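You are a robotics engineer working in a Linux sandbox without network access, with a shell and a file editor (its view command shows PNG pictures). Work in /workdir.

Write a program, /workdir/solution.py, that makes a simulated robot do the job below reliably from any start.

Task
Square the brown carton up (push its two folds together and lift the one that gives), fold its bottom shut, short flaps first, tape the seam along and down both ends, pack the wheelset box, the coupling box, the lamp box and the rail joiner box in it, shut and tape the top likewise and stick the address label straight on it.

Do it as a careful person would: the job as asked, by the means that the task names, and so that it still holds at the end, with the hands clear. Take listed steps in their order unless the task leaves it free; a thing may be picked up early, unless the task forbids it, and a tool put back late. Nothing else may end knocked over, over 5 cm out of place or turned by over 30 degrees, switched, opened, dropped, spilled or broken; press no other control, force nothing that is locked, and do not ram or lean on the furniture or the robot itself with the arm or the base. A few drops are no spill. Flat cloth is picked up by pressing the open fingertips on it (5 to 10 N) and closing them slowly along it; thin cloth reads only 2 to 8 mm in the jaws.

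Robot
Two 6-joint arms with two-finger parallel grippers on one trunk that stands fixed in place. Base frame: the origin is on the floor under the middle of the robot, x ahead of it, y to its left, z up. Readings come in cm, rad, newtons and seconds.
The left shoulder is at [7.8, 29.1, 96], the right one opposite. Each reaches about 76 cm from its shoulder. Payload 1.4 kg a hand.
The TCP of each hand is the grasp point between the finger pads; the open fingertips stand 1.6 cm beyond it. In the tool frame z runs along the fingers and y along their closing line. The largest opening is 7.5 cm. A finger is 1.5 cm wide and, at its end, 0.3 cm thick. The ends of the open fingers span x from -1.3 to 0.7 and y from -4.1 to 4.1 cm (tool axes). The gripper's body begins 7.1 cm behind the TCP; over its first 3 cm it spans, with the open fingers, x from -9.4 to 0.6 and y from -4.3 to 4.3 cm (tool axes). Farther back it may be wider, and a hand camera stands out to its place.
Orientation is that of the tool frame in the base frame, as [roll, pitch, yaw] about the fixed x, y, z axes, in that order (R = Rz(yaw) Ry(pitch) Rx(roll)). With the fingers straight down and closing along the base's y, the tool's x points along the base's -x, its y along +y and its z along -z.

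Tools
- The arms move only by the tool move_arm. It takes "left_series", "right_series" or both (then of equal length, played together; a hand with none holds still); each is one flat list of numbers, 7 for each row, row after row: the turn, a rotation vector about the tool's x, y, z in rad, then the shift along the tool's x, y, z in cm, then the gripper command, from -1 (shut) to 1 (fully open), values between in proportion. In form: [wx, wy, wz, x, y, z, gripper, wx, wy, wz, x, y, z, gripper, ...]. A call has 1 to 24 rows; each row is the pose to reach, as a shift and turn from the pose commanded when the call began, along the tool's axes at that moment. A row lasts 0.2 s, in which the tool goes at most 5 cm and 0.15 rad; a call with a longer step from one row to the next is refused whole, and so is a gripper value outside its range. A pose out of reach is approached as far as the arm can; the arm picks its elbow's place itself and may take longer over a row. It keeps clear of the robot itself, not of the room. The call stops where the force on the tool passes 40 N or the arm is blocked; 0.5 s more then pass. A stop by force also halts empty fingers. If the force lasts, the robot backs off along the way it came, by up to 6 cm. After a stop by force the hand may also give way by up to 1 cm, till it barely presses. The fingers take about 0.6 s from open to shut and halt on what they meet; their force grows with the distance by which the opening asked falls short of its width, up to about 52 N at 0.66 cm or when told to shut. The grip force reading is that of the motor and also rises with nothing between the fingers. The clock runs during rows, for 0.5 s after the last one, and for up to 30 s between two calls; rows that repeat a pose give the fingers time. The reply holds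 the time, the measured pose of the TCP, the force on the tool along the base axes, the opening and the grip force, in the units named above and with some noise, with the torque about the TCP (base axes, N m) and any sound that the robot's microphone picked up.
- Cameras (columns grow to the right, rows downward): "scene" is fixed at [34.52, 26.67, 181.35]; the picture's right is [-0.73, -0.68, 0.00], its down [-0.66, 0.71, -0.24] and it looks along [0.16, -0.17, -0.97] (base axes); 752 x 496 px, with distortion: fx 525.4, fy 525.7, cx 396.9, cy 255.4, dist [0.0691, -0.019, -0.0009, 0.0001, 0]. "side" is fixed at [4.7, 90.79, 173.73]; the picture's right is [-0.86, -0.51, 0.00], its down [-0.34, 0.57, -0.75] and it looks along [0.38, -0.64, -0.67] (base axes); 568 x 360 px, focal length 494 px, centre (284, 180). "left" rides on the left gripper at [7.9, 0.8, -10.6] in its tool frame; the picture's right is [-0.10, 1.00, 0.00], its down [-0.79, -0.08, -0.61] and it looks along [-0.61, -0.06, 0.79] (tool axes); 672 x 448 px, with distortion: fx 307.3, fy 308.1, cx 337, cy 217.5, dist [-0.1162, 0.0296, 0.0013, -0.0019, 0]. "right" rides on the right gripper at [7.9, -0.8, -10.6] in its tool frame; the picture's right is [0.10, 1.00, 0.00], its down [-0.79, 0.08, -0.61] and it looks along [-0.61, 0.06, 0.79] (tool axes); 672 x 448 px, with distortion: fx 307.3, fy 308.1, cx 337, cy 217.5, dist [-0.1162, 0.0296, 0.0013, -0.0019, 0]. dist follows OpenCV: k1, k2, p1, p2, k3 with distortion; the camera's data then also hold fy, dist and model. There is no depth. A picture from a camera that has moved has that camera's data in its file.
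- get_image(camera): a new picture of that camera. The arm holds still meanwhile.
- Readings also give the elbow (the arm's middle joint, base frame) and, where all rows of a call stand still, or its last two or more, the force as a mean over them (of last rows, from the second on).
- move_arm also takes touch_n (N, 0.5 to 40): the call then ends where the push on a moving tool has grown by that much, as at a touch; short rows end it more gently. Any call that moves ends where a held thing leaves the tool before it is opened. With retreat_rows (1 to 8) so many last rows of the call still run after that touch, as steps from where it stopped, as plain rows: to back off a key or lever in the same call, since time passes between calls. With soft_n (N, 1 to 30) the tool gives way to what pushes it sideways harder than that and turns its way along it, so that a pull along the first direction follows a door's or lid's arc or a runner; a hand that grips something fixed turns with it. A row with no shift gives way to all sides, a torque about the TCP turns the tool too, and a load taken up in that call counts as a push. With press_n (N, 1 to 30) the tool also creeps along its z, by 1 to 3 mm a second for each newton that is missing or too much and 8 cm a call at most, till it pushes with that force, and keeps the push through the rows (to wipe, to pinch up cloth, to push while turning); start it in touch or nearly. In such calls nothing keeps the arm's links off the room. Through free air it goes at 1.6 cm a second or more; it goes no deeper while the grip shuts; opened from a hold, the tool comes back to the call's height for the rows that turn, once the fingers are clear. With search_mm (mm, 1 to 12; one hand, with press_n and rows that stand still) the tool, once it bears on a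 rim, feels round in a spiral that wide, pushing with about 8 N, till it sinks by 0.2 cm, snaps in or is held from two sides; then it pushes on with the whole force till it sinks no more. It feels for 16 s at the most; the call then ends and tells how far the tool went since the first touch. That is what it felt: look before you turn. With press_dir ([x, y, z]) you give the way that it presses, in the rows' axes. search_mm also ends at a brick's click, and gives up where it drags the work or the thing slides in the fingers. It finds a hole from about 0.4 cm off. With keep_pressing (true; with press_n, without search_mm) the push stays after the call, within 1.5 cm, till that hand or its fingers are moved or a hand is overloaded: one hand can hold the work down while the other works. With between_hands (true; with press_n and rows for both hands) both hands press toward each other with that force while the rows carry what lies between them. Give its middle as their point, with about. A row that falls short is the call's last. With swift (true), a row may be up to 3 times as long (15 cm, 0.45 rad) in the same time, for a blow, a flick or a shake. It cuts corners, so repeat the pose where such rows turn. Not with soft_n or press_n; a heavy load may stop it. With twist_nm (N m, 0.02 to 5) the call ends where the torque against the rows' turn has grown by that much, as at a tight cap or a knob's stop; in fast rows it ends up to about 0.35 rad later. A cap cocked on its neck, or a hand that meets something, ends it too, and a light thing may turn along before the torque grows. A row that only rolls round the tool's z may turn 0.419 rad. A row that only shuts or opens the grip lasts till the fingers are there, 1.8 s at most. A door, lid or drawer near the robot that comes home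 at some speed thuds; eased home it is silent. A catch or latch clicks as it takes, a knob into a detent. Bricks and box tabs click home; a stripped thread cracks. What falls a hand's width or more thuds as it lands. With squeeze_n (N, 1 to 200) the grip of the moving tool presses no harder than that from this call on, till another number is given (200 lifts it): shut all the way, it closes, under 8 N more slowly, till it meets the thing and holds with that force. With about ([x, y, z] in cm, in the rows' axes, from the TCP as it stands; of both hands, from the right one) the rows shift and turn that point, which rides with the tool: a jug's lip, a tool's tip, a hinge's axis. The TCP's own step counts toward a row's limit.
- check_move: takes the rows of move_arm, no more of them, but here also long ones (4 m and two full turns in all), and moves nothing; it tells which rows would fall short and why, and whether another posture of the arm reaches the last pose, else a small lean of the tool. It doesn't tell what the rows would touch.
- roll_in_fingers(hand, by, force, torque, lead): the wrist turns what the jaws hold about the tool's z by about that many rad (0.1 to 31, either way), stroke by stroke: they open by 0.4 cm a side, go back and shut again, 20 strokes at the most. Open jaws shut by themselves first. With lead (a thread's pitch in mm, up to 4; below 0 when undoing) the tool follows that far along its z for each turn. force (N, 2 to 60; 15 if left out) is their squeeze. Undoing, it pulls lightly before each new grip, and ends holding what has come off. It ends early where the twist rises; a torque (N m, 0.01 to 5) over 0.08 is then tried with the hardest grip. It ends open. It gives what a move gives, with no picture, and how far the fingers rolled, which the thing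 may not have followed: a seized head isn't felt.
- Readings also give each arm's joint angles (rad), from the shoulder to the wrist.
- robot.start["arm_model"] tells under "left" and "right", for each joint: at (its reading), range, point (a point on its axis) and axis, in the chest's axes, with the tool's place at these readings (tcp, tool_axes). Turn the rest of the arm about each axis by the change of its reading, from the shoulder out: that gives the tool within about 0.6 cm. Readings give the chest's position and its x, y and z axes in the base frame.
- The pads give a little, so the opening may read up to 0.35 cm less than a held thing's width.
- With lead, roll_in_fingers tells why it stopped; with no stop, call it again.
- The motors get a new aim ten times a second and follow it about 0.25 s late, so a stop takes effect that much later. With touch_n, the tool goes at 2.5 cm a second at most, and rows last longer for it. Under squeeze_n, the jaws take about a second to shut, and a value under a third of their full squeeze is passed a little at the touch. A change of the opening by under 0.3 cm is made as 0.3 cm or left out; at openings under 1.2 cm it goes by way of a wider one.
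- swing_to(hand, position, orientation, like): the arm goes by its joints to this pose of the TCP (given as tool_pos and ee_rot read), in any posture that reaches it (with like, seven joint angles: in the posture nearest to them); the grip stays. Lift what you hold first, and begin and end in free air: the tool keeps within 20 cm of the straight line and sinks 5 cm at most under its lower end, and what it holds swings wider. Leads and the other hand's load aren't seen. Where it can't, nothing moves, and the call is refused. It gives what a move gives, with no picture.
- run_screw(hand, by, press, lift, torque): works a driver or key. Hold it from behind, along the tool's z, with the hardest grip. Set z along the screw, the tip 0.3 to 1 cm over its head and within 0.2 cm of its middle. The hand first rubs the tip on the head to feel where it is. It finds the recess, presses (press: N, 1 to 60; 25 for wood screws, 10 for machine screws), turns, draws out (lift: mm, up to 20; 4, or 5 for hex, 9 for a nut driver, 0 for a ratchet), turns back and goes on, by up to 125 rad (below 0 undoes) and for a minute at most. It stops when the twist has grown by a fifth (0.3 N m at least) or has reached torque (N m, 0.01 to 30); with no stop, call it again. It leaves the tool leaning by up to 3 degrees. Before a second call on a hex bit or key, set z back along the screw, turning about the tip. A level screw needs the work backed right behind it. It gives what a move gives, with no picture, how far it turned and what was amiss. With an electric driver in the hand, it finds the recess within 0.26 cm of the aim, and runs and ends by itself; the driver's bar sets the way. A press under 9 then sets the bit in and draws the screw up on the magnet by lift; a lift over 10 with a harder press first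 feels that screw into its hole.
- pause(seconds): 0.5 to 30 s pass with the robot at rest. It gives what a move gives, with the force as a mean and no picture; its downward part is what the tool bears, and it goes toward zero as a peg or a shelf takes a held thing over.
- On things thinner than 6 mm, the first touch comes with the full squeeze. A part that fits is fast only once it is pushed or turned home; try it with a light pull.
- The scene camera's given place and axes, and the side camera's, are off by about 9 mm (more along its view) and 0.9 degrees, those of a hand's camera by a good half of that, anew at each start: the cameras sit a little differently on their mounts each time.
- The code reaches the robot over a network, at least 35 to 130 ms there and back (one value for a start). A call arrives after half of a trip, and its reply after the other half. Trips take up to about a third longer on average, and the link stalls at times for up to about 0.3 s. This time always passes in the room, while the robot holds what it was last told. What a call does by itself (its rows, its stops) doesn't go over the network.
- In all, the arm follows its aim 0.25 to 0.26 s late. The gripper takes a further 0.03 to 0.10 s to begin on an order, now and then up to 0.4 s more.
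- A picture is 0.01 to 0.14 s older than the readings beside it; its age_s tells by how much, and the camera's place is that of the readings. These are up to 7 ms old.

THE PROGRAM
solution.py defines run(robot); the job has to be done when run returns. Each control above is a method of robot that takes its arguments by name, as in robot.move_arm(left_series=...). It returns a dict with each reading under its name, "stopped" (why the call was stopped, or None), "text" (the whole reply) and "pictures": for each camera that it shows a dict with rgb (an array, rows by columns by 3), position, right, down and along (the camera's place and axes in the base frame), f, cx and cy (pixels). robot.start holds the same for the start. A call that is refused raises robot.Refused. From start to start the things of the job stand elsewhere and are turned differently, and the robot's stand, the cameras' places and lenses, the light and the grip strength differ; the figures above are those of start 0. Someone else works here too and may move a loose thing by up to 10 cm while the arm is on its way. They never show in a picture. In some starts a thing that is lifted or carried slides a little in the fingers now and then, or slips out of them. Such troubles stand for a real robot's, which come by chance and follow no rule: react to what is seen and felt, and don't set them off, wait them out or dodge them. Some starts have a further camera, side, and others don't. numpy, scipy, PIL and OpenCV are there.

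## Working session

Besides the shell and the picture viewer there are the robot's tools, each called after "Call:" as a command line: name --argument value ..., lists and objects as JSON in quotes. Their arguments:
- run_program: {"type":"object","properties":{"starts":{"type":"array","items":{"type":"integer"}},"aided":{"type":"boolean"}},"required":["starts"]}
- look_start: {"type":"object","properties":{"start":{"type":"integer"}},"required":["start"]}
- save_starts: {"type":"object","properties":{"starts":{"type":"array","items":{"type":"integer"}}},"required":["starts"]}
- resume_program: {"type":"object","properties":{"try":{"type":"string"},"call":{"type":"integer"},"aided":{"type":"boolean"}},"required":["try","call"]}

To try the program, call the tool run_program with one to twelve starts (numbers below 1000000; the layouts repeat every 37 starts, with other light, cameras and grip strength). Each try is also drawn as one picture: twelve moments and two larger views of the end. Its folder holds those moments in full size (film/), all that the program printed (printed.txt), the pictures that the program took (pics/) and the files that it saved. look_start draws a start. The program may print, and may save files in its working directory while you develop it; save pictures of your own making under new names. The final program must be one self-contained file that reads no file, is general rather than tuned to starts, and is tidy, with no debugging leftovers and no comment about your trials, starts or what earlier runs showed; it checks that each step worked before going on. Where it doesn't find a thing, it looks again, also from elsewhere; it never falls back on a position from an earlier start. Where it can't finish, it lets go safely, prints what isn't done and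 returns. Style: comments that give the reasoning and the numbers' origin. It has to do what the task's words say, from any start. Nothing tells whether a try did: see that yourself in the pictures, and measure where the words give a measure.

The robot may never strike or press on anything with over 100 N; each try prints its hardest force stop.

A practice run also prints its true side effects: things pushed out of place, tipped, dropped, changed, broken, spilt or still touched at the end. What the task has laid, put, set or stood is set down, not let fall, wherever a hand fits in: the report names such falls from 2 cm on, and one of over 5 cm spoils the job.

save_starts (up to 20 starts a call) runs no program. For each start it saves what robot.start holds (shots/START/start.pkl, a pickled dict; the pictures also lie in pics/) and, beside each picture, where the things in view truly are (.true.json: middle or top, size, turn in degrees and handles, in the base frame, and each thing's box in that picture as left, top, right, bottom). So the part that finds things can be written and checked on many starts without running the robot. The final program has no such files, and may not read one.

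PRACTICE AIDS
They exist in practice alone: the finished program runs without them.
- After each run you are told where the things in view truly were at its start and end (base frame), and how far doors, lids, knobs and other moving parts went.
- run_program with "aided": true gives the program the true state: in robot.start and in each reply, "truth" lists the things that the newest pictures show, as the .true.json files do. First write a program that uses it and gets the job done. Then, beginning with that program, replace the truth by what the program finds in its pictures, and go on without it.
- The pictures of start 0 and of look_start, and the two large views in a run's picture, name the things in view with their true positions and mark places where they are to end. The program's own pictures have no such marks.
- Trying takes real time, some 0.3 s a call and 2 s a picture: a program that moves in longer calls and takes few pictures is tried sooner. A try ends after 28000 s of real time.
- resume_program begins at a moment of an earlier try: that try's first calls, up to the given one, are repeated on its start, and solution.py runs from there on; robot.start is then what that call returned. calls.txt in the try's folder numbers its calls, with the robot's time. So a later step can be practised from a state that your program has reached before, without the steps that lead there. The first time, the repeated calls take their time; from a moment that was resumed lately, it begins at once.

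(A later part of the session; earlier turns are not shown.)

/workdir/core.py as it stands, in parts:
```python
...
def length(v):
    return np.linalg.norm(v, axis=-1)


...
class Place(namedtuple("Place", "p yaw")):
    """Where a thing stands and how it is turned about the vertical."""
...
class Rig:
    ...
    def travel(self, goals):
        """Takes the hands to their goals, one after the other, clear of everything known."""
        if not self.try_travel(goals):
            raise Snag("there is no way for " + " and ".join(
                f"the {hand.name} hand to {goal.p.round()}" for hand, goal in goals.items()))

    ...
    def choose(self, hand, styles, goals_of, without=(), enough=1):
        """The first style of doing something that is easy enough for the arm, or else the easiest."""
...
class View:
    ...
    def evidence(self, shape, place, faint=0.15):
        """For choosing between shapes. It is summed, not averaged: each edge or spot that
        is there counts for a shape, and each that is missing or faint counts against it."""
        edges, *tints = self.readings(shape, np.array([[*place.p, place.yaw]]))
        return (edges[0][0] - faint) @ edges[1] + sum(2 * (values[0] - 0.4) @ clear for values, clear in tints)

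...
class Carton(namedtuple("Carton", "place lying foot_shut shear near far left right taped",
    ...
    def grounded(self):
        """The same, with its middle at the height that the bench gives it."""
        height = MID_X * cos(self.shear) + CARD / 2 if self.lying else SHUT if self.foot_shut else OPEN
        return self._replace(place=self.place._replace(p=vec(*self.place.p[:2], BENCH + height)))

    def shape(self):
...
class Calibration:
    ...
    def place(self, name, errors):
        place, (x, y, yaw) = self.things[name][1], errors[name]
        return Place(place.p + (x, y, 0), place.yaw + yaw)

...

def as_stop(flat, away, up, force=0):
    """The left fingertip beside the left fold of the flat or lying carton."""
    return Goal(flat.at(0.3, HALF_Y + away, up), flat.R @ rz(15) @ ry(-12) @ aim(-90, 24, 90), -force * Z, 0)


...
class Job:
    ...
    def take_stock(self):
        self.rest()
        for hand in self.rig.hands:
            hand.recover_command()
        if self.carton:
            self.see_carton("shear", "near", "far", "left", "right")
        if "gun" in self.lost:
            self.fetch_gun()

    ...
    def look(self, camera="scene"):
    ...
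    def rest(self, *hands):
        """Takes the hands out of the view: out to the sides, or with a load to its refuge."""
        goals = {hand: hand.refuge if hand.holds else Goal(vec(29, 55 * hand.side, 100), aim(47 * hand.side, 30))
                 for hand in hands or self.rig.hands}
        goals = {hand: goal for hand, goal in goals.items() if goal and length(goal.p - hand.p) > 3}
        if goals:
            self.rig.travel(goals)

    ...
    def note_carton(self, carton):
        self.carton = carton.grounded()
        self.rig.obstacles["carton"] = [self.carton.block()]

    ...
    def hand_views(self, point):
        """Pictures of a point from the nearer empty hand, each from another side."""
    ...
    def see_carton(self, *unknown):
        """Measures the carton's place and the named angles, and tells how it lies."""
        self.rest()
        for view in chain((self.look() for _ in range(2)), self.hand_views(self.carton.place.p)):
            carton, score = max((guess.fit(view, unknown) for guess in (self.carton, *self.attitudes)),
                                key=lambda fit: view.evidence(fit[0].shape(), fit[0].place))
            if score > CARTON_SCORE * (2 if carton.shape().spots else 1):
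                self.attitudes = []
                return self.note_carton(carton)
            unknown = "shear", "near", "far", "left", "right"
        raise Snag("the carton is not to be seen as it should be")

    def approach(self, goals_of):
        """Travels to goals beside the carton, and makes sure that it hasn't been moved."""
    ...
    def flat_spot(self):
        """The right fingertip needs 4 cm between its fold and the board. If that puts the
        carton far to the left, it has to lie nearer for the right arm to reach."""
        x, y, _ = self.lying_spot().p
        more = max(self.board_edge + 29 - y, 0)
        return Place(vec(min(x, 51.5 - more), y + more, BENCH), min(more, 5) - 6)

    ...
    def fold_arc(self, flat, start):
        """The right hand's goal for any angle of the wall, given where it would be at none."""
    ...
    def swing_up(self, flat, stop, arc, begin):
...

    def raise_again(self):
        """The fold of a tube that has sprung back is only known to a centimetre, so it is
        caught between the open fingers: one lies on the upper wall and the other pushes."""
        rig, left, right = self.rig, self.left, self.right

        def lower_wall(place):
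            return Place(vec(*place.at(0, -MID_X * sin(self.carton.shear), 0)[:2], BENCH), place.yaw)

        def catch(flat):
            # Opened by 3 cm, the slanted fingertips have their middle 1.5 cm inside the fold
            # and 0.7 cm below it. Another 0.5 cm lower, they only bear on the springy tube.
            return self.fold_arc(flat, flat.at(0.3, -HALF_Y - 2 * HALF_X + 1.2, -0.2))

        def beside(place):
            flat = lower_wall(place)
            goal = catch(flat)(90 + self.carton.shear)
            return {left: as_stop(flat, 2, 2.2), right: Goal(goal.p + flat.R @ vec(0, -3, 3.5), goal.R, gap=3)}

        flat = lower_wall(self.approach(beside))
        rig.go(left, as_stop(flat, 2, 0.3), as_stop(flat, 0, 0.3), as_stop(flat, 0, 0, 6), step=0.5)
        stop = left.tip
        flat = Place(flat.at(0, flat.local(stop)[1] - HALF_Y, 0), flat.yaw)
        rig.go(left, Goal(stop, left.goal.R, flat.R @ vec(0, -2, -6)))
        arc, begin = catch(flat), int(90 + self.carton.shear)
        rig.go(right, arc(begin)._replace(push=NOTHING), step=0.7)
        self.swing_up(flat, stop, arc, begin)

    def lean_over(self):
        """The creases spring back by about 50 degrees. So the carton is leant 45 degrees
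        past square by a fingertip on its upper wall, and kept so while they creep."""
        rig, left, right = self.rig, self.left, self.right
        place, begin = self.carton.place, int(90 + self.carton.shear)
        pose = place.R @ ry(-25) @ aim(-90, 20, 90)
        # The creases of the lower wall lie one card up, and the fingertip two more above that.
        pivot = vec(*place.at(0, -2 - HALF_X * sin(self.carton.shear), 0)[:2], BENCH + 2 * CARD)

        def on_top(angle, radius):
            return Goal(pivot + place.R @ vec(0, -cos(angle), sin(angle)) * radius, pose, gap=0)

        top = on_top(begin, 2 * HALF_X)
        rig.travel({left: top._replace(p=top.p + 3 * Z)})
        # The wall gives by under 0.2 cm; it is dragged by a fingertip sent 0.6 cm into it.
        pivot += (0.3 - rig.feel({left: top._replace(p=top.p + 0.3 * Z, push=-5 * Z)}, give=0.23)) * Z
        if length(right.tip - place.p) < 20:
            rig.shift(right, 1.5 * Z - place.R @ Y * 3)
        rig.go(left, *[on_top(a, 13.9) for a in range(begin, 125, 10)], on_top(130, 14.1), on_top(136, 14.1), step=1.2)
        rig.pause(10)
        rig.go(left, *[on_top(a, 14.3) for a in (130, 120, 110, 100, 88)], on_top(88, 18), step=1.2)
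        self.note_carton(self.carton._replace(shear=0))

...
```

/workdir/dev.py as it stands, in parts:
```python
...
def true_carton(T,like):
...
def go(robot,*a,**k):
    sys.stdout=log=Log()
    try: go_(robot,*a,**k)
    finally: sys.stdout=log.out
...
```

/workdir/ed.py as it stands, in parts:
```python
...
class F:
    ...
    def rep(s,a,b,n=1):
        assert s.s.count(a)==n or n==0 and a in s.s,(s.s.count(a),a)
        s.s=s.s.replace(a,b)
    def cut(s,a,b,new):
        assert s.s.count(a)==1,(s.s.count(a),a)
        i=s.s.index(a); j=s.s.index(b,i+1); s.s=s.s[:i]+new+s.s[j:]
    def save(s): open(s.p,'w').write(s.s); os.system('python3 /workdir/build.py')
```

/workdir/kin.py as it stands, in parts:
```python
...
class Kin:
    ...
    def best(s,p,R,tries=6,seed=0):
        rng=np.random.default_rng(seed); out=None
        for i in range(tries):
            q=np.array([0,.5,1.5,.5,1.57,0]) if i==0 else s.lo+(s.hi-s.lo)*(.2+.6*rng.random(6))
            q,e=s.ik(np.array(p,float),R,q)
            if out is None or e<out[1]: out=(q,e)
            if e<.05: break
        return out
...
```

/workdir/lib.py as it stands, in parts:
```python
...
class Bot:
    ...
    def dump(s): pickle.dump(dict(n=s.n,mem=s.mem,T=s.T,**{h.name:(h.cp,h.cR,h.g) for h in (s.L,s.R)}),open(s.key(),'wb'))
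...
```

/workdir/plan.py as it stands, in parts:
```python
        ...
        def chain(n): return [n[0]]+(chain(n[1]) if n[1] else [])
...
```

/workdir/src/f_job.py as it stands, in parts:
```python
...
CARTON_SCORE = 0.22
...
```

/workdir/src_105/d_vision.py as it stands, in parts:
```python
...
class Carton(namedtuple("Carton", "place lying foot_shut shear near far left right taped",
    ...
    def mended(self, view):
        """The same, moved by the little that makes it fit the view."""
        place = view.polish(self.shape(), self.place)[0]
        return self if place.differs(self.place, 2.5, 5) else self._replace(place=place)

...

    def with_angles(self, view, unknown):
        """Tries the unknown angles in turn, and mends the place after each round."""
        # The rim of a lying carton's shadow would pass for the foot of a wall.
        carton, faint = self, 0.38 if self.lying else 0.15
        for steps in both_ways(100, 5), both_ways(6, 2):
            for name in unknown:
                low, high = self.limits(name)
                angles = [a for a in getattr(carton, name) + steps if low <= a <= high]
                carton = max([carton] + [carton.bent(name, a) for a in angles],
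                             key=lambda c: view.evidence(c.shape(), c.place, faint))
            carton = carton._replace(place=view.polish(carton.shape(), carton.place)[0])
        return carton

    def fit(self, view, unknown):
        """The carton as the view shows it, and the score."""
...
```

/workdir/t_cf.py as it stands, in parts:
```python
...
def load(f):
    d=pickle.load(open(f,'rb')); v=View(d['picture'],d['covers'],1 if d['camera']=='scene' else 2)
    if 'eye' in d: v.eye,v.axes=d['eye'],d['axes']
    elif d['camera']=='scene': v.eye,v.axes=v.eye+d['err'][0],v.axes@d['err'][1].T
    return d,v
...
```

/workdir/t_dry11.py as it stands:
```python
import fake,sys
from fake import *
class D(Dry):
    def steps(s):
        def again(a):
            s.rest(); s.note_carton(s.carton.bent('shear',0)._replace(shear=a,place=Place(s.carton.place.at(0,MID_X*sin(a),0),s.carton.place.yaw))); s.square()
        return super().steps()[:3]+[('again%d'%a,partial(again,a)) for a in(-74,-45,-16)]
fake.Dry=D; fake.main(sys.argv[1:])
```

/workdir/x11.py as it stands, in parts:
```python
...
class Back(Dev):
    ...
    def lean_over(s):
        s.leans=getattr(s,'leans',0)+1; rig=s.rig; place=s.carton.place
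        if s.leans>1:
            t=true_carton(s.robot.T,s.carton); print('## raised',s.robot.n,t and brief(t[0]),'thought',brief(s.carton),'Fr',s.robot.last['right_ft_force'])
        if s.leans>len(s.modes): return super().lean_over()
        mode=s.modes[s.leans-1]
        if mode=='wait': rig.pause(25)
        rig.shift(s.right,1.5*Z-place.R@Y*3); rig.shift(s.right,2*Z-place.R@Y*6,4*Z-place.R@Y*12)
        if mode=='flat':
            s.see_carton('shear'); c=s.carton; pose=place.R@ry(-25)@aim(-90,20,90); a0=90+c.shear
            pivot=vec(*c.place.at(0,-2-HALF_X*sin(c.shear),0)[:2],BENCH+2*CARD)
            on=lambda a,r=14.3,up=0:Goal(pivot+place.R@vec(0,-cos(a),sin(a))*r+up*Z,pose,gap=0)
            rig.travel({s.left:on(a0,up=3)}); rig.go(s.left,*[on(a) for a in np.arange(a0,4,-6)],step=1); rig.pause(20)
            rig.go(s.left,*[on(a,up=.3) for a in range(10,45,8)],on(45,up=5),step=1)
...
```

```bash
cd /workdir; cp core.py /tmp/core_new.py; cp src_105/../core.py /tmp/x.py; grep -n "def inverse" -A42 src/b_arm.py; grep -n "def evidence" -A28 src/d_vision.py; grep -n "def find" -A30 src/d_vision.py | head -60;  grep -n "def polish" -A22 src/d_vision.py; sed -n 1,30p t_sh2.py
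```

```text
57:    def inverse(self, tip, R):
58-        """Joint angles for a pose, and how many rad of room are left (below zero: out of reach)."""
59-        x, z = R[..., 0], R[..., 2]
60-        wrist = tip - R @ WRIST_TO_TIP - self.turret
61-        azimuth = np.arctan2(wrist[..., 1], wrist[..., 0])
62-        c, s = np.cos(azimuth), np.sin(azimuth)
63-        last = np.arctan2(z[..., 0] * c + z[..., 1] * s, z[..., 2])
64-        sideways = np.arccos(np.clip(z[..., 0] * s - z[..., 1] * c, -1, 1))
65-        out = np.hypot(wrist[..., 0], wrist[..., 1]) - SHOULDER_OFFSET - WRIST_LINK * np.sin(last)
66-        up = wrist[..., 2] - WRIST_LINK * np.cos(last)
67-        span, lower = np.hypot(out, up), np.hypot(ELBOW_OFFSET, FOREARM)
68-        bend = np.arccos(np.clip((span**2 - UPPER_ARM**2 - lower**2) / (2 * UPPER_ARM * lower), -1, 1))
69-        shoulder = np.arctan2(out, up) - np.arctan2(lower * np.sin(bend), UPPER_ARM + lower * np.cos(bend))
70-        elbow = bend + np.arctan2(ELBOW_OFFSET, FOREARM)
71-        unrolled = np.stack([np.cos(last) * c, np.cos(last) * s, -np.sin(last)], -1)
72-        roll = np.arctan2((np.cross(x, unrolled) * z).sum(-1), (x * unrolled).sum(-1))
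73-        pitch = fold_angle(last - shoulder - elbow, 2 * np.pi)
74-        joints = np.stack([-azimuth, shoulder, elbow, pitch, sideways, roll], -1) - self.zero
75-        room = np.minimum(joints - LOWEST, HIGHEST - joints).min(-1)
76-        # The arm is stretched at 51.6 cm; the last centimetre is of no use.
77-        return joints, np.minimum(room, (50.5 - span) * 0.08)
78-
79-    def brace(self, joints, loads):
80-        """The angles to command so that the soft joints, bent by the loads, come to the
81-        given ones. A load is a point in the tool's axes and the force that acts on it."""
82-        tips, axes, _ = self.forward(np.vstack([joints, joints + 1e-4 * np.eye(6)]))
83-        work = sum((tips + axes @ point) @ force for point, force in loads)
84-        return joints - (work[1:] - work[0]) / 1e-4 / STIFFNESS
85-
86-    def carry(self, view, joints, mount):
87-        """A view of the hand's camera, put where this arm and the error of its mount have it."""
88-        (read_tip, read_R, _), (tip, R, _) = Arm(self.side).forward(joints), self.forward(joints)
89-        eye = tip + R @ ((view.eye - read_tip) @ read_R + mount[:3])
90-        return view.moved(np.append(eye - view.eye, rotvec(R @ turn(mount[3:]) @ read_R.T)))
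91-
92-    def bulk(self, joints, gap, cargo=()):
93-        """The arm as balls: their middles and radii. Cargo is rows of x, y, z, radius."""
94-        tip, R, links = self.forward(joints)
95-        balls = np.vstack([np.pad(hand_points(gap), ((0, 0), (0, 1))), np.reshape(cargo, (-1, 4))])
96-        middles = tip[..., None, :] + np.einsum("...ij,kj->...ki", R, balls[:, :3])
97-        return (np.concatenate([middles, links], -2),
98-                np.append(balls[:, 3], [LINK_RADIUS] * links.shape[-2]))
99-
202:    def evidence(self, shape, place, faint=0.15):
203-        """For choosing between shapes. It is summed, not averaged: each edge or spot that
204-        is there counts for a shape, and each that is missing or faint counts against it."""
205-        edges, *tints = self.readings(shape, np.array([[*place.p, place.yaw]]))
206-        return (edges[0][0] - faint) @ edges[1] + sum(2 * (values[0] - 0.4) @ clear for values, clear in tints)
207-
208-    def spread(self, reach):
209-        if reach not in self.colours:
210-            patch = np.ones((2 * reach + 1,) * 2, np.uint8)
211-            self.colours[reach] = np.array([cv2.dilate(e, patch) for e in self.edges])
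212-        return self.colours[reach]
213-
214-    def polish(self, shape, place, step=0.5):
215-        """Climbs from a place to the best fit nearby; gives that place and its score."""
216-        radius = length(np.vstack(shape.points)[:, :2]).mean()
217-        moves = np.array([(x, y, 0, np.degrees(a / radius))
218-                          for x in (0, -1, 1) for y in (0, -1, 1) for a in (0, -1, 1)])
219-        best = np.append(place.p, place.yaw)
220-        while step > 0.04:
221-            scores = self.match(shape, best + moves * step)
222-            best = best + moves[scores.argmax()] * step
223-            step *= 0.5 if scores.argmax() == 0 else 0.9
224-        return Place(best[:3], best[3]), scores.max()
225-
226-    def find(self, shape, guess, reach, swing):
227-        """The best fit within reach (cm in x and y) and swing (degrees) of a guess."""
228-        radius = length(np.vstack(shape.points)[:, :2]).mean()
229-        # A grid whose nearest node is at most three pixels off, tile by tile.
230-        step = 5 * length(guess.p - self.eye) / self.focal[0]
226:    def find(self, shape, guess, reach, swing):
227-        """The best fit within reach (cm in x and y) and swing (degrees) of a guess."""
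228-        radius = length(np.vstack(shape.points)[:, :2]).mean()
229-        # A grid whose nearest node is at most three pixels off, tile by tile.
230-        step = 5 * length(guess.p - self.eye) / self.focal[0]
231-        yaws = guess.yaw + both_ways(swing, np.degrees(step / radius))
232-        tile = np.stack(np.meshgrid(*[both_ways(3 * step, step)] * 2, [0]), -1).reshape(-1, 3)
233-        leads, reach = [], np.broadcast_to(reach, 2) + step / 2
234-        for x in both_ways(reach[0] + 3 * step, 7 * step):
235-            for y in both_ways(reach[1] + 3 * step, 7 * step):
236-                nodes = [node for node in tile + (x, y, 0) if (np.abs(node[:2]) < reach + 1e-3).all()]
237-                for sector in np.array_split(np.sort(yaws), int(swing / 20) + 1):
238-                    sector = sector[np.argsort(np.abs(sector - sector.mean()))]
239-                    places = np.array([(*guess.p + node, yaw) for yaw in sector for node in nodes])
240-                    scores = self.match(shape, places, spread=2)
241-                    leads.append((scores.max(), places[scores.argmax()]))
242-        leads.sort(key=lambda lead: -lead[0])
243-        fits = [self.polish(shape, Place(row[:3], row[3]), step / 2) for _, row in leads[:5]]
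244-        return max(fits, key=lambda fit: fit[1])
245-
246-    def confirms(self, shape, place, enough, within):
247-        """Whether the thing is still at its place, and fits nowhere near much better."""
248-        near, score = self.polish(shape, place)
249-        best, best_score = self.find(shape, place, 12, 5)
250-        return (score > enough and length(near.p - place.p) < within
251-                and (length(best.p - place.p) < within or best_score < 1.15 * score))
252-
253-
254-def both_ways(reach, step):
255-    """0, then steps to either side as far as reach."""
256-    count = int(reach / step + 1e-6)
214:    def polish(self, shape, place, step=0.5):
215-        """Climbs from a place to the best fit nearby; gives that place and its score."""
216-        radius = length(np.vstack(shape.points)[:, :2]).mean()
217-        moves = np.array([(x, y, 0, np.degrees(a / radius))
218-                          for x in (0, -1, 1) for y in (0, -1, 1) for a in (0, -1, 1)])
219-        best = np.append(place.p, place.yaw)
220-        while step > 0.04:
221-            scores = self.match(shape, best + moves * step)
222-            best = best + moves[scores.argmax()] * step
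223-            step *= 0.5 if scores.argmax() == 0 else 0.9
224-        return Place(best[:3], best[3]), scores.max()
225-
226-    def find(self, shape, guess, reach, swing):
227-        """The best fit within reach (cm in x and y) and swing (degrees) of a guess."""
228-        radius = length(np.vstack(shape.points)[:, :2]).mean()
229-        # A grid whose nearest node is at most three pixels off, tile by tile.
230-        step = 5 * length(guess.p - self.eye) / self.focal[0]
231-        yaws = guess.yaw + both_ways(swing, np.degrees(step / radius))
232-        tile = np.stack(np.meshgrid(*[both_ways(3 * step, step)] * 2, [0]), -1).reshape(-1, 3)
233-        leads, reach = [], np.broadcast_to(reach, 2) + step / 2
234-        for x in both_ways(reach[0] + 3 * step, 7 * step):
235-            for y in both_ways(reach[1] + 3 * step, 7 * step):
236-                nodes = [node for node in tile + (x, y, 0) if (np.abs(node[:2]) < reach + 1e-3).all()]
import sys,glob; from t_cf import *
def ev(base):
    def evidence(self, shape, place):
        edges, *tints = self.readings(shape, np.array([[*place.p, place.yaw]]))
        return (edges[0][0] - base) @ edges[1] + sum(2 * (values[0] - 0.4) @ clear for values, clear in tints)
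    return evidence
E=[]
for f in sorted(glob.glob('runs/0[789]*/look_*.pkl')):
    try: d=pickle.load(open(f,'rb'))
    except Exception: continue
    c=d.get('carton')
    if d.get('by')!='see_carton' or not c or not c.lying or c.foot_shut or not d.get('stage','').startswith(('square','stand')): continue
    t=true_carton(d['truth'],c)
    if not t or t[1]>5: continue
    t=t[0]; d,v=load(f); c=c._replace(taped=()); row=[]
    for base in (.15,.25,.32,.4):
        View.evidence=ev(base); g,s=c.fit(v,('shear',)); row.append(g.shear-t.shear)
    E.append(row); 
    if np.abs(row).max()>3 or abs(t.shear)>4: print(f[5:],'true %.0f'%t.shear,np.round(row),flush=True)
print(len(E),np.abs(E).mean(0),np.abs(E).max(0))
```

```bash
cd /workdir; sed -n 1,20p t_cf.py; cat > t_sp.py <<'E'
import sys,glob,time; from t_cf import *
from multiprocessing import Pool
def hyps(c,angles):
    return [c]+[c._replace(shear=a,place=Place(c.place.at(0,MID_X*(sin(a)-sin(c.shear)),0),c.place.yaw)).grounded() for a in angles]
def one(f):
    try: d=pickle.load(open(f,'rb'))
    except Exception: return
    c=d.get('carton')
    if d.get('by') not in('see_carton','<genexpr>') or d['camera']!='scene' or not c or not c.lying or c.foot_shut or not d.get('stage','').startswith(('square','stand')): return
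    t=true_carton(d['truth'],c)
    if not t or t[1]>5: return
    t=t[0]; d,v=load(f); c=c._replace(taped=()); t0=time.time()
    R=[]
    for h in hyps(c,(-30,-50,-70)):
        g,s=h.fit(v,('shear',)); R.append((g.shear,length((g.place.p-t.place.p)[:2]),s,v.evidence(g.shape(),g.place),v.evidence(g.shape(),g.place,.38)))
    return f,t.shear,np.array(R),time.time()-t0
if __name__=='__main__':
    fs=[f for p in sys.argv[1:] for f in sorted(glob.glob(f'runs/{p}*/look_*.pkl')) if int(f[-7:-4])<170]
    out=[r for r in Pool(2).map(one,fs,4) if r]
    pickle.dump(out,open('/tmp/sp_%s.pkl'%sys.argv[1][:3],'wb'))
    for f,s,R,t in out:
        b=R[R[:,3].argmax()]; b2=R[R[:,4].argmax()]
        if abs(s)>12 or abs(b[0]-s)>5 or b[1]>1 or b2[1]>1: print(f[5:-4],'true %.0f'%s,' | '.join('%.0f d%.1f %.2f e%.0f %.0f'%tuple(r) for r in R),'%.1fs'%t)
    print(len(out))
E
time python3 t_sp.py 109
```

```text
"carton fits on saved looks: t_cf.py glob..."
import sys,glob,pickle; from dev import *
from PIL import Image,ImageDraw
def load(f):
    d=pickle.load(open(f,'rb')); v=View(d['picture'],d['covers'],1 if d['camera']=='scene' else 2)
    if 'eye' in d: v.eye,v.axes=d['eye'],d['axes']
    elif d['camera']=='scene': v.eye,v.axes=v.eye+d['err'][0],v.axes@d['err'][1].T
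    return d,v
def draw(v,cs,out='v/m.png',k=3,crop=None):
    im=Image.fromarray(v.rgb).resize((v.rgb.shape[1]*k,v.rgb.shape[0]*k),Image.LANCZOS); D=ImageDraw.Draw(im); U=[]
    for (sh,pl),col in zip(cs,('red','lime','cyan')):
        p=np.vstack(sh.points); p=p[~hidden(p,pl.local(v.eye),sh.blocks)]
        for u in (v.pixels(p@pl.R.T+pl.p)+.5)*k: D.ellipse([*(u-1),*(u+1)],fill=col); U.append(u)
    U=np.array(U); im=im.crop([*(U.min(0)-60),*(U.max(0)+60)])
    if out: im.save(out)
    return im
if __name__=='__main__':
  d,v=load('runs/073_start31/look_215.pkl'); c=d['carton']; t=true_carton(d['truth'],c)[0]
  for taped in (False,True):
    c=c._replace(taped=taped); f,s=c.fit(v,(),3,10); print(taped,brief(f),s,v.polish(c.shape(),t.place))
109_start0/look_089 true -48 2 d6.4 0.31 e41 -19 | -45 d0.3 0.45 e102 23 | -48 d0.3 0.43 e95 16 | -55 d1.0 0.36 e71 -8 5.2s
109_start10/look_068 true -47 0 d5.7 0.27 e31 -30 | -45 d0.2 0.44 e102 21 | -48 d0.3 0.43 e97 17 | -48 d0.3 0.43 e98 17 5.8s
109_start36/look_066 true -58 15 d5.0 0.30 e51 -29 | -32 d2.0 0.29 e36 -25 | -50 d1.0 0.38 e78 -1 | -70 d2.4 0.34 e67 -14 4.7s
109_start36/look_072 true -58 15 d5.0 0.29 e50 -31 | -30 d1.6 0.28 e34 -25 | -57 d0.3 0.47 e112 32 | -75 d0.9 0.30 e51 -29 5.0s
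109_start36/look_078 true -62 -75 d2.6 0.32 e60 -20 | -35 d3.8 0.34 e47 -11 | -50 d1.5 0.35 e67 -10 | -68 d1.7 0.37 e73 -5 4.2s
109_start36/look_084 true -62 -75 d2.6 0.32 e59 -21 | -35 d3.8 0.34 e49 -9 | -50 d1.5 0.35 e65 -12 | -68 d1.4 0.36 e72 -6 4.2s
109_start36/look_097 true -55 -8 d3.3 0.31 e57 -23 | -35 d3.2 0.32 e46 -16 | -55 d0.3 0.47 e110 30 | -68 d2.8 0.33 e64 -16 4.0s
109_start36/look_111 true -51 -30 d3.6 0.35 e56 -9 | -30 d3.6 0.35 e56 -9 | -50 d0.2 0.49 e119 37 | -70 d1.4 0.30 e53 -29 3.9s
109_start36/look_117 true -72 -30 d8.1 0.35 e55 -9 | -30 d8.1 0.35 e55 -9 | -50 d4.4 0.31 e57 -24 | -70 d0.3 0.48 e119 36 3.9s
109_start36/look_123 true -72 -30 d8.1 0.35 e55 -9 | -30 d8.1 0.35 e55 -9 | -50 d4.4 0.31 e58 -24 | -70 d0.3 0.48 e119 36 4.3s
109_start36/look_138 true -72 45 d15.9 0.37 e80 -2 | -30 d31.0 0.33 e62 -17 | -52 d35.2 0.33 e61 -19 | -70 d33.9 0.32 e60 -21 4.2s
109_start36/look_153 true -72 45 d15.9 0.37 e79 -2 | -30 d31.0 0.32 e60 -19 | -50 d35.3 0.33 e61 -19 | -70 d33.9 0.32 e59 -21 4.2s
109_start7/look_081 true -56 -5 d7.1 0.32 e59 -22 | -30 d3.5 0.27 e33 -29 | -55 d0.4 0.47 e113 33 | -70 d2.6 0.33 e64 -17 3.9s
13
real	0m30.951s
user	0m58.185s
sys	0m0.365s
```

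```bash
cd /workdir; sed -i 's/(-30,-50,-70)/range(-20,-75,-10)/' t_sp.py; (time python3 t_sp.py 109 094 096 097 098 104) 2>&1 | cut -c1-230; python3 - <<'E'
import pickle,numpy as np
o=pickle.load(open('/tmp/sp_109.pkl','rb'))
S=np.array([(R[0,2],R[0,3],R[1:,3][np.abs(R[1:,0]-s)>8].max()) for f,s,R,t in o if abs(s)<12])
print(len(S),'score',np.percentile(S[:,0],[0,10,50,100]).round(2),'margin',np.percentile(S[:,1]-S[:,2],[0,10,50,100]).round())
E
```

```text
109_start0/look_089 true -48 2 d6.4 0.31 e41 -19 | 20 d16.8 0.33 e47 -13 | -45 d0.3 0.45 e102 23 | -42 d0.3 0.41 e88 9 | -48 d0.3 0.43 e95 16 | -45 d0.3 0.45 e102 23 | -55 d1.0 0.36 e71 -8 8.9s
109_start10/look_068 true -47 0 d5.7 0.27 e31 -30 | -3 d3.7 0.27 e32 -30 | -45 d0.2 0.44 e102 21 | -45 d0.3 0.44 e102 22 | -48 d0.3 0.43 e97 17 | -48 d0.3 0.43 e97 17 | -48 d0.3 0.43 e98 17 9.8s
109_start36/look_066 true -58 15 d5.0 0.30 e51 -29 | -15 d10.6 0.26 e28 -30 | -32 d2.0 0.29 e36 -25 | -34 d6.7 0.31 e43 -20 | -50 d1.0 0.38 e78 -1 | -58 d0.3 0.47 e111 32 | -70 d2.4 0.34 e67 -14 8.9s
109_start36/look_072 true -58 15 d5.0 0.29 e50 -31 | -18 d9.0 0.27 e33 -29 | -30 d1.6 0.28 e34 -25 | -35 d3.5 0.34 e49 -12 | -57 d0.3 0.47 e112 32 | -60 d24.1 0.27 e41 -38 | -75 d0.9 0.30 e51 -29 8.6s
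109_start36/look_078 true -62 -75 d2.6 0.32 e60 -20 | -35 d3.9 0.34 e47 -11 | -35 d3.8 0.34 e47 -11 | -35 d7.2 0.30 e41 -20 | -50 d1.5 0.35 e67 -10 | -60 d0.3 0.47 e107 29 | -68 d1.7 0.37 e73 -5 7.6s
109_start36/look_084 true -62 -75 d2.6 0.32 e59 -21 | -20 d5.9 0.28 e35 -26 | -35 d3.8 0.34 e49 -9 | -39 d6.7 0.33 e59 -18 | -50 d1.5 0.35 e65 -12 | -60 d0.4 0.47 e106 29 | -68 d1.4 0.36 e72 -6 7.3s
109_start36/look_097 true -55 -8 d3.3 0.31 e57 -23 | -18 d10.6 0.29 e37 -23 | -35 d3.2 0.32 e46 -16 | -40 d5.4 0.32 e61 -20 | -55 d0.3 0.47 e110 30 | -60 d1.3 0.38 e80 0 | -68 d2.8 0.33 e64 -16 7.2s
109_start36/look_111 true -51 -30 d3.6 0.35 e56 -9 | -20 d5.1 0.30 e42 -23 | -30 d3.6 0.35 e56 -9 | -36 d2.5 0.38 e63 -1 | -50 d0.2 0.49 e119 37 | -60 d2.1 0.36 e73 -8 | -70 d1.4 0.30 e53 -29 7.5s
109_start36/look_117 true -72 -30 d8.1 0.35 e55 -9 | -18 d9.8 0.36 e59 -7 | -30 d8.1 0.35 e55 -9 | 40 d16.0 0.37 e79 -3 | -50 d4.4 0.31 e57 -24 | -60 d1.4 0.36 e72 -8 | -70 d0.3 0.48 e119 36 7.7s
109_start36/look_123 true -72 -30 d8.1 0.35 e55 -9 | -18 d9.8 0.36 e59 -7 | -30 d8.1 0.35 e55 -9 | -33 d7.6 0.36 e59 -5 | -50 d4.4 0.31 e58 -24 | -60 d1.4 0.35 e71 -9 | -70 d0.3 0.48 e119 36 8.3s
109_start36/look_138 true -72 45 d15.9 0.37 e80 -2 | -12 d33.2 0.33 e49 -14 | -30 d31.0 0.33 e62 -17 | -42 d32.2 0.26 e40 -40 | -52 d35.2 0.33 e61 -19 | -58 d24.1 0.28 e45 -35 | -70 d33.9 0.32 e60 -21 8.5s
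109_start36/look_153 true -72 45 d15.9 0.37 e79 -2 | -12 d33.2 0.32 e47 -15 | -30 d31.0 0.32 e60 -19 | -42 d32.2 0.27 e40 -40 | -50 d35.3 0.33 e61 -19 | -60 d23.8 0.28 e45 -34 | -70 d33.9 0.32 e59 -21 8.1s
109_start7/look_081 true -56 -5 d7.1 0.32 e59 -22 | -20 d6.3 0.29 e39 -23 | -30 d3.5 0.27 e33 -29 | -45 d1.1 0.37 e75 -5 | -55 d0.4 0.47 e113 33 | -55 d0.4 0.47 e113 33 | -70 d2.6 0.33 e64 -17 7.1s
094_start3/look_092 true -21 -19 d0.0 0.45 e84 19 | -20 d0.2 0.46 e87 22 | -30 d0.5 0.33 e63 -18 | -22 d0.3 0.48 e89 26 | -20 d0.3 0.46 e87 22 | -55 d18.1 0.25 e33 -46 | -72 d18.1 0.23 e28 -55 9.4s
094_start3/look_104 true -18 -20 d0.7 0.46 e83 22 | -20 d0.7 0.46 e83 22 | -20 d0.3 0.46 e82 20 | -21 d0.5 0.46 e82 20 | -54 d16.9 0.27 e41 -37 | -53 d17.0 0.27 e41 -36 | -55 d18.5 0.24 e32 -47 8.8s
094_start3/look_119 true -23 -15 d1.0 0.45 e83 19 | -25 d0.4 0.50 e123 42 | -25 d0.4 0.50 e123 42 | -33 d1.6 0.35 e69 -12 | -39 d2.6 0.31 e56 -25 | -57 d18.2 0.24 e31 -48 | -68 d16.3 0.22 e24 -57 9.5s
094_start3/look_132 true -17 -18 d0.6 0.46 e85 22 | -20 d0.5 0.45 e83 20 | -19 d0.4 0.45 e81 19 | -19 d0.7 0.45 e83 20 | 45 d29.7 0.26 e37 -41 | -74 d14.8 0.25 e34 -47 | -75 d14.8 0.25 e34 -46 8.5s
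094_start3/look_149 true -21 -23 d0.4 0.45 e81 20 | -20 d0.6 0.45 e81 18 | -20 d0.1 0.44 e81 16 | -24 d0.5 0.44 e82 17 | -48 d3.9 0.27 e40 -39 | 0 d25.2 0.24 e25 -36 | -75 d15.0 0.25 e33 -47 8.7s
094_start3/look_164 true -21 -23 d0.4 0.50 e122 41 | -22 d0.3 0.49 e92 29 | -22 d0.3 0.49 e92 29 | -22 d0.3 0.49 e92 29 | -22 d0.3 0.49 e93 29 | -60 d9.0 0.22 e25 -53 | -70 d3.9 0.21 e22 -59 8.5s
096_start3/look_094 true -15 -15 d0.5 0.49 e93 30 | -15 d0.5 0.49 e93 30 | -15 d0.4 0.49 e93 30 | -18 d0.5 0.47 e89 26 | 7 d25.1 0.26 e30 -31 | -55 d17.4 0.23 e29 -50 | -55 d17.4 0.23 e29 -50 8.7s
097_start3/look_093 true -16 -15 d0.2 0.49 e92 29 | -18 d0.4 0.49 e97 32 | -17 d0.4 0.49 e93 30 | -18 d0.4 0.49 e97 32 | -39 d3.4 0.28 e47 -33 | -57 d17.2 0.23 e26 -52 | -57 d17.3 0.23 e26 -52 9.5s
097_start3/look_108 true -24 -25 d0.4 0.52 e129 48 | -25 d0.3 0.52 e129 48 | -25 d0.4 0.52 e129 48 | -31 d1.4 0.37 e78 -3 | -43 d3.1 0.29 e49 -32 | -60 d3.1 0.23 e27 -52 | -70 d3.7 0.23 e27 -54 9.3s
097_start3/look_124 true -25 -24 d0.4 0.47 e114 33 | -25 d0.4 0.50 e124 43 | -25 d0.4 0.50 e124 43 | -25 d0.4 0.50 e124 43 | -36 d1.9 0.35 e71 -10 | -60 d8.3 0.23 e26 -52 | -70 d6.0 0.23 e27 -54 8.9s
097_start3/look_139 true -29 -29 d0.4 0.52 e130 49 | -30 d0.4 0.51 e128 47 | -30 d0.4 0.51 e128 47 | -38 d1.7 0.37 e76 -5 | -38 d1.7 0.37 e76 -5 | -39 d1.9 0.36 e75 -6 | -70 d3.1 0.22 e25 -56 9.2s
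097_start3/look_155 true -28 -29 d0.4 0.51 e125 44 | -30 d0.4 0.47 e114 33 | -30 d0.4 0.48 e114 34 | -27 d0.4 0.50 e122 41 | -36 d1.6 0.37 e78 -3 | -39 d1.9 0.35 e71 -10 | -75 d6.9 0.24 e32 -49 8.7s
70

real	5m33.140s
user	10m47.040s
sys	0m2.374s
45 score [0.45 0.46 0.49 0.51] margin [ 3. 30. 45. 66.]
```

```bash
cd /workdir; python3 - <<'E'
from ed import *
f=F('src/d_vision.py')
f.rep('''    def with_angles(self, view, unknown):''','''    def lower_wall(self):
        """The place on the bench of the wall that it lies on."""
        return Place(vec(*self.place.at(0, -MID_X * sin(self.shear), 0)[:2], BENCH), self.place.yaw)

    def sprung_back(self):
        """How the open tube may have sunk toward flat, in steps that a fit can bridge."""
        wall = self.lower_wall()
        return [self._replace(shear=a, place=Place(wall.at(0, MID_X * sin(a), 0), wall.yaw)).grounded()
                for a in range(-20, -75, -10)]

    def with_angles(self, view, unknown):''')
f.save()
f=F()
f.cut('''        self.rest()
        for view in chain((self.look() for _ in range(2))''','''            if score > CARTON_SCORE * (2''','''        def best(view, guesses):
            return max((guess.fit(view, unknown) for guess in guesses),
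                       key=lambda fit: view.evidence(fit[0].shape(), fit[0].place))

        self.rest()
        for view in chain((self.look() for _ in range(2)), self.hand_views(self.carton.place.p)):
            carton, score = best(view, (self.carton, *self.attitudes))
            # A true fit of the lying tube scores 0.45 or so. One that has sunk back can be
            # mistaken for a square one beside it, at a score of under 0.4.
            if self.carton.lying and not self.carton.foot_shut and score < 0.42:
                carton, score = best(view, (carton, *self.carton.sprung_back()))
''')
f.rep('''def as_stop(flat, away, up, force=0):''','''def as_stop(flat, away, up, force=0, lean=12):''')
f.rep('''flat.R @ rz(15) @ ry(-12) @ aim(-90, 24, 90), -force * Z, 0)''','''flat.R @ rz(15) @ ry(-lean) @ aim(-90, 24, 90), -force * Z, 0)''')
f.cut('''    def raise_again(self):''','''    def lean_over(self):''','''    def raise_again(self):
        """The fold of a tube that has sprung back is only known to a centimetre, so it is
        caught between the open fingers: one lies on the upper wall and the other pushes."""
        rig, left, right = self.rig, self.left, self.right
        lean = rig.choose(left, (12, 22, 32), lambda lean: [as_stop(self.carton.lower_wall(), 3, 3, lean=lean)],
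                          without=("carton",), enough=0.5)
        place = self.approach(lambda place: {left: as_stop(self.carton.lower_wall(), 2, 2.2, lean=lean)})
        # Springing back, it slides to the left; the stop pushes it back first.
        flat = self.carton.lower_wall()
        back = max(flat.p[1] - self.flat_spot().p[1] - 2, 0)
        rig.go(left, *[as_stop(flat, *station, lean) for station in ((2, 0.3, 0), (-back, 0.3, 0), (-back, 0, 6))],
               step=0.5)
        stop = left.tip
        rig.go(left, Goal(stop, left.goal.R, flat.R @ vec(0, -2, -6)))
        self.note_carton(self.carton._replace(place=Place(place.at(0, -back, 0), place.yaw)).mended(self.look()))
        flat, begin = self.carton.lower_wall(), int(90 + self.carton.shear)
        # Opened by 3 cm, the slanted fingertips have their middle 1.5 cm inside the fold and
        # 0.7 cm below it. They are sent 0.5 cm lower, which the springy tube gives way to.
        arc = self.fold_arc(flat, flat.at(0.3, -HALF_Y - 2 * HALF_X + 1.2, -0.2))
        catch = arc(begin)._replace(push=NOTHING, gap=3)
        rig.travel({right: catch._replace(p=catch.p + flat.R @ vec(0, -3, 3.5))})
        rig.go(right, catch, step=0.7)
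        self.swing_up(flat, stop, arc, begin)

''')
f.rep('''        pivot = vec(*place.at(0, -2 - HALF_X * sin(self.carton.shear), 0)[:2], BENCH + 2 * CARD)''','''        pivot = self.carton.lower_wall().at(0, -2, 2 * CARD)''')
f.save()
E
python3 t_dry11.py 0 10 33 36 | cut -c1-300
sed -i 's/^        if s.leans>1:/        if s.leans>1 and 1:/' x11.py
```

```text
0 calls 93 rows 998 12s raise_again:l ease 0.3(0:gun#-78)
10 calls 92 rows 988 13s raise_again:l ease 0.4(0:gun#-78)
33 calls 92 rows 942 12s
36 calls 92 rows 943 11s
```

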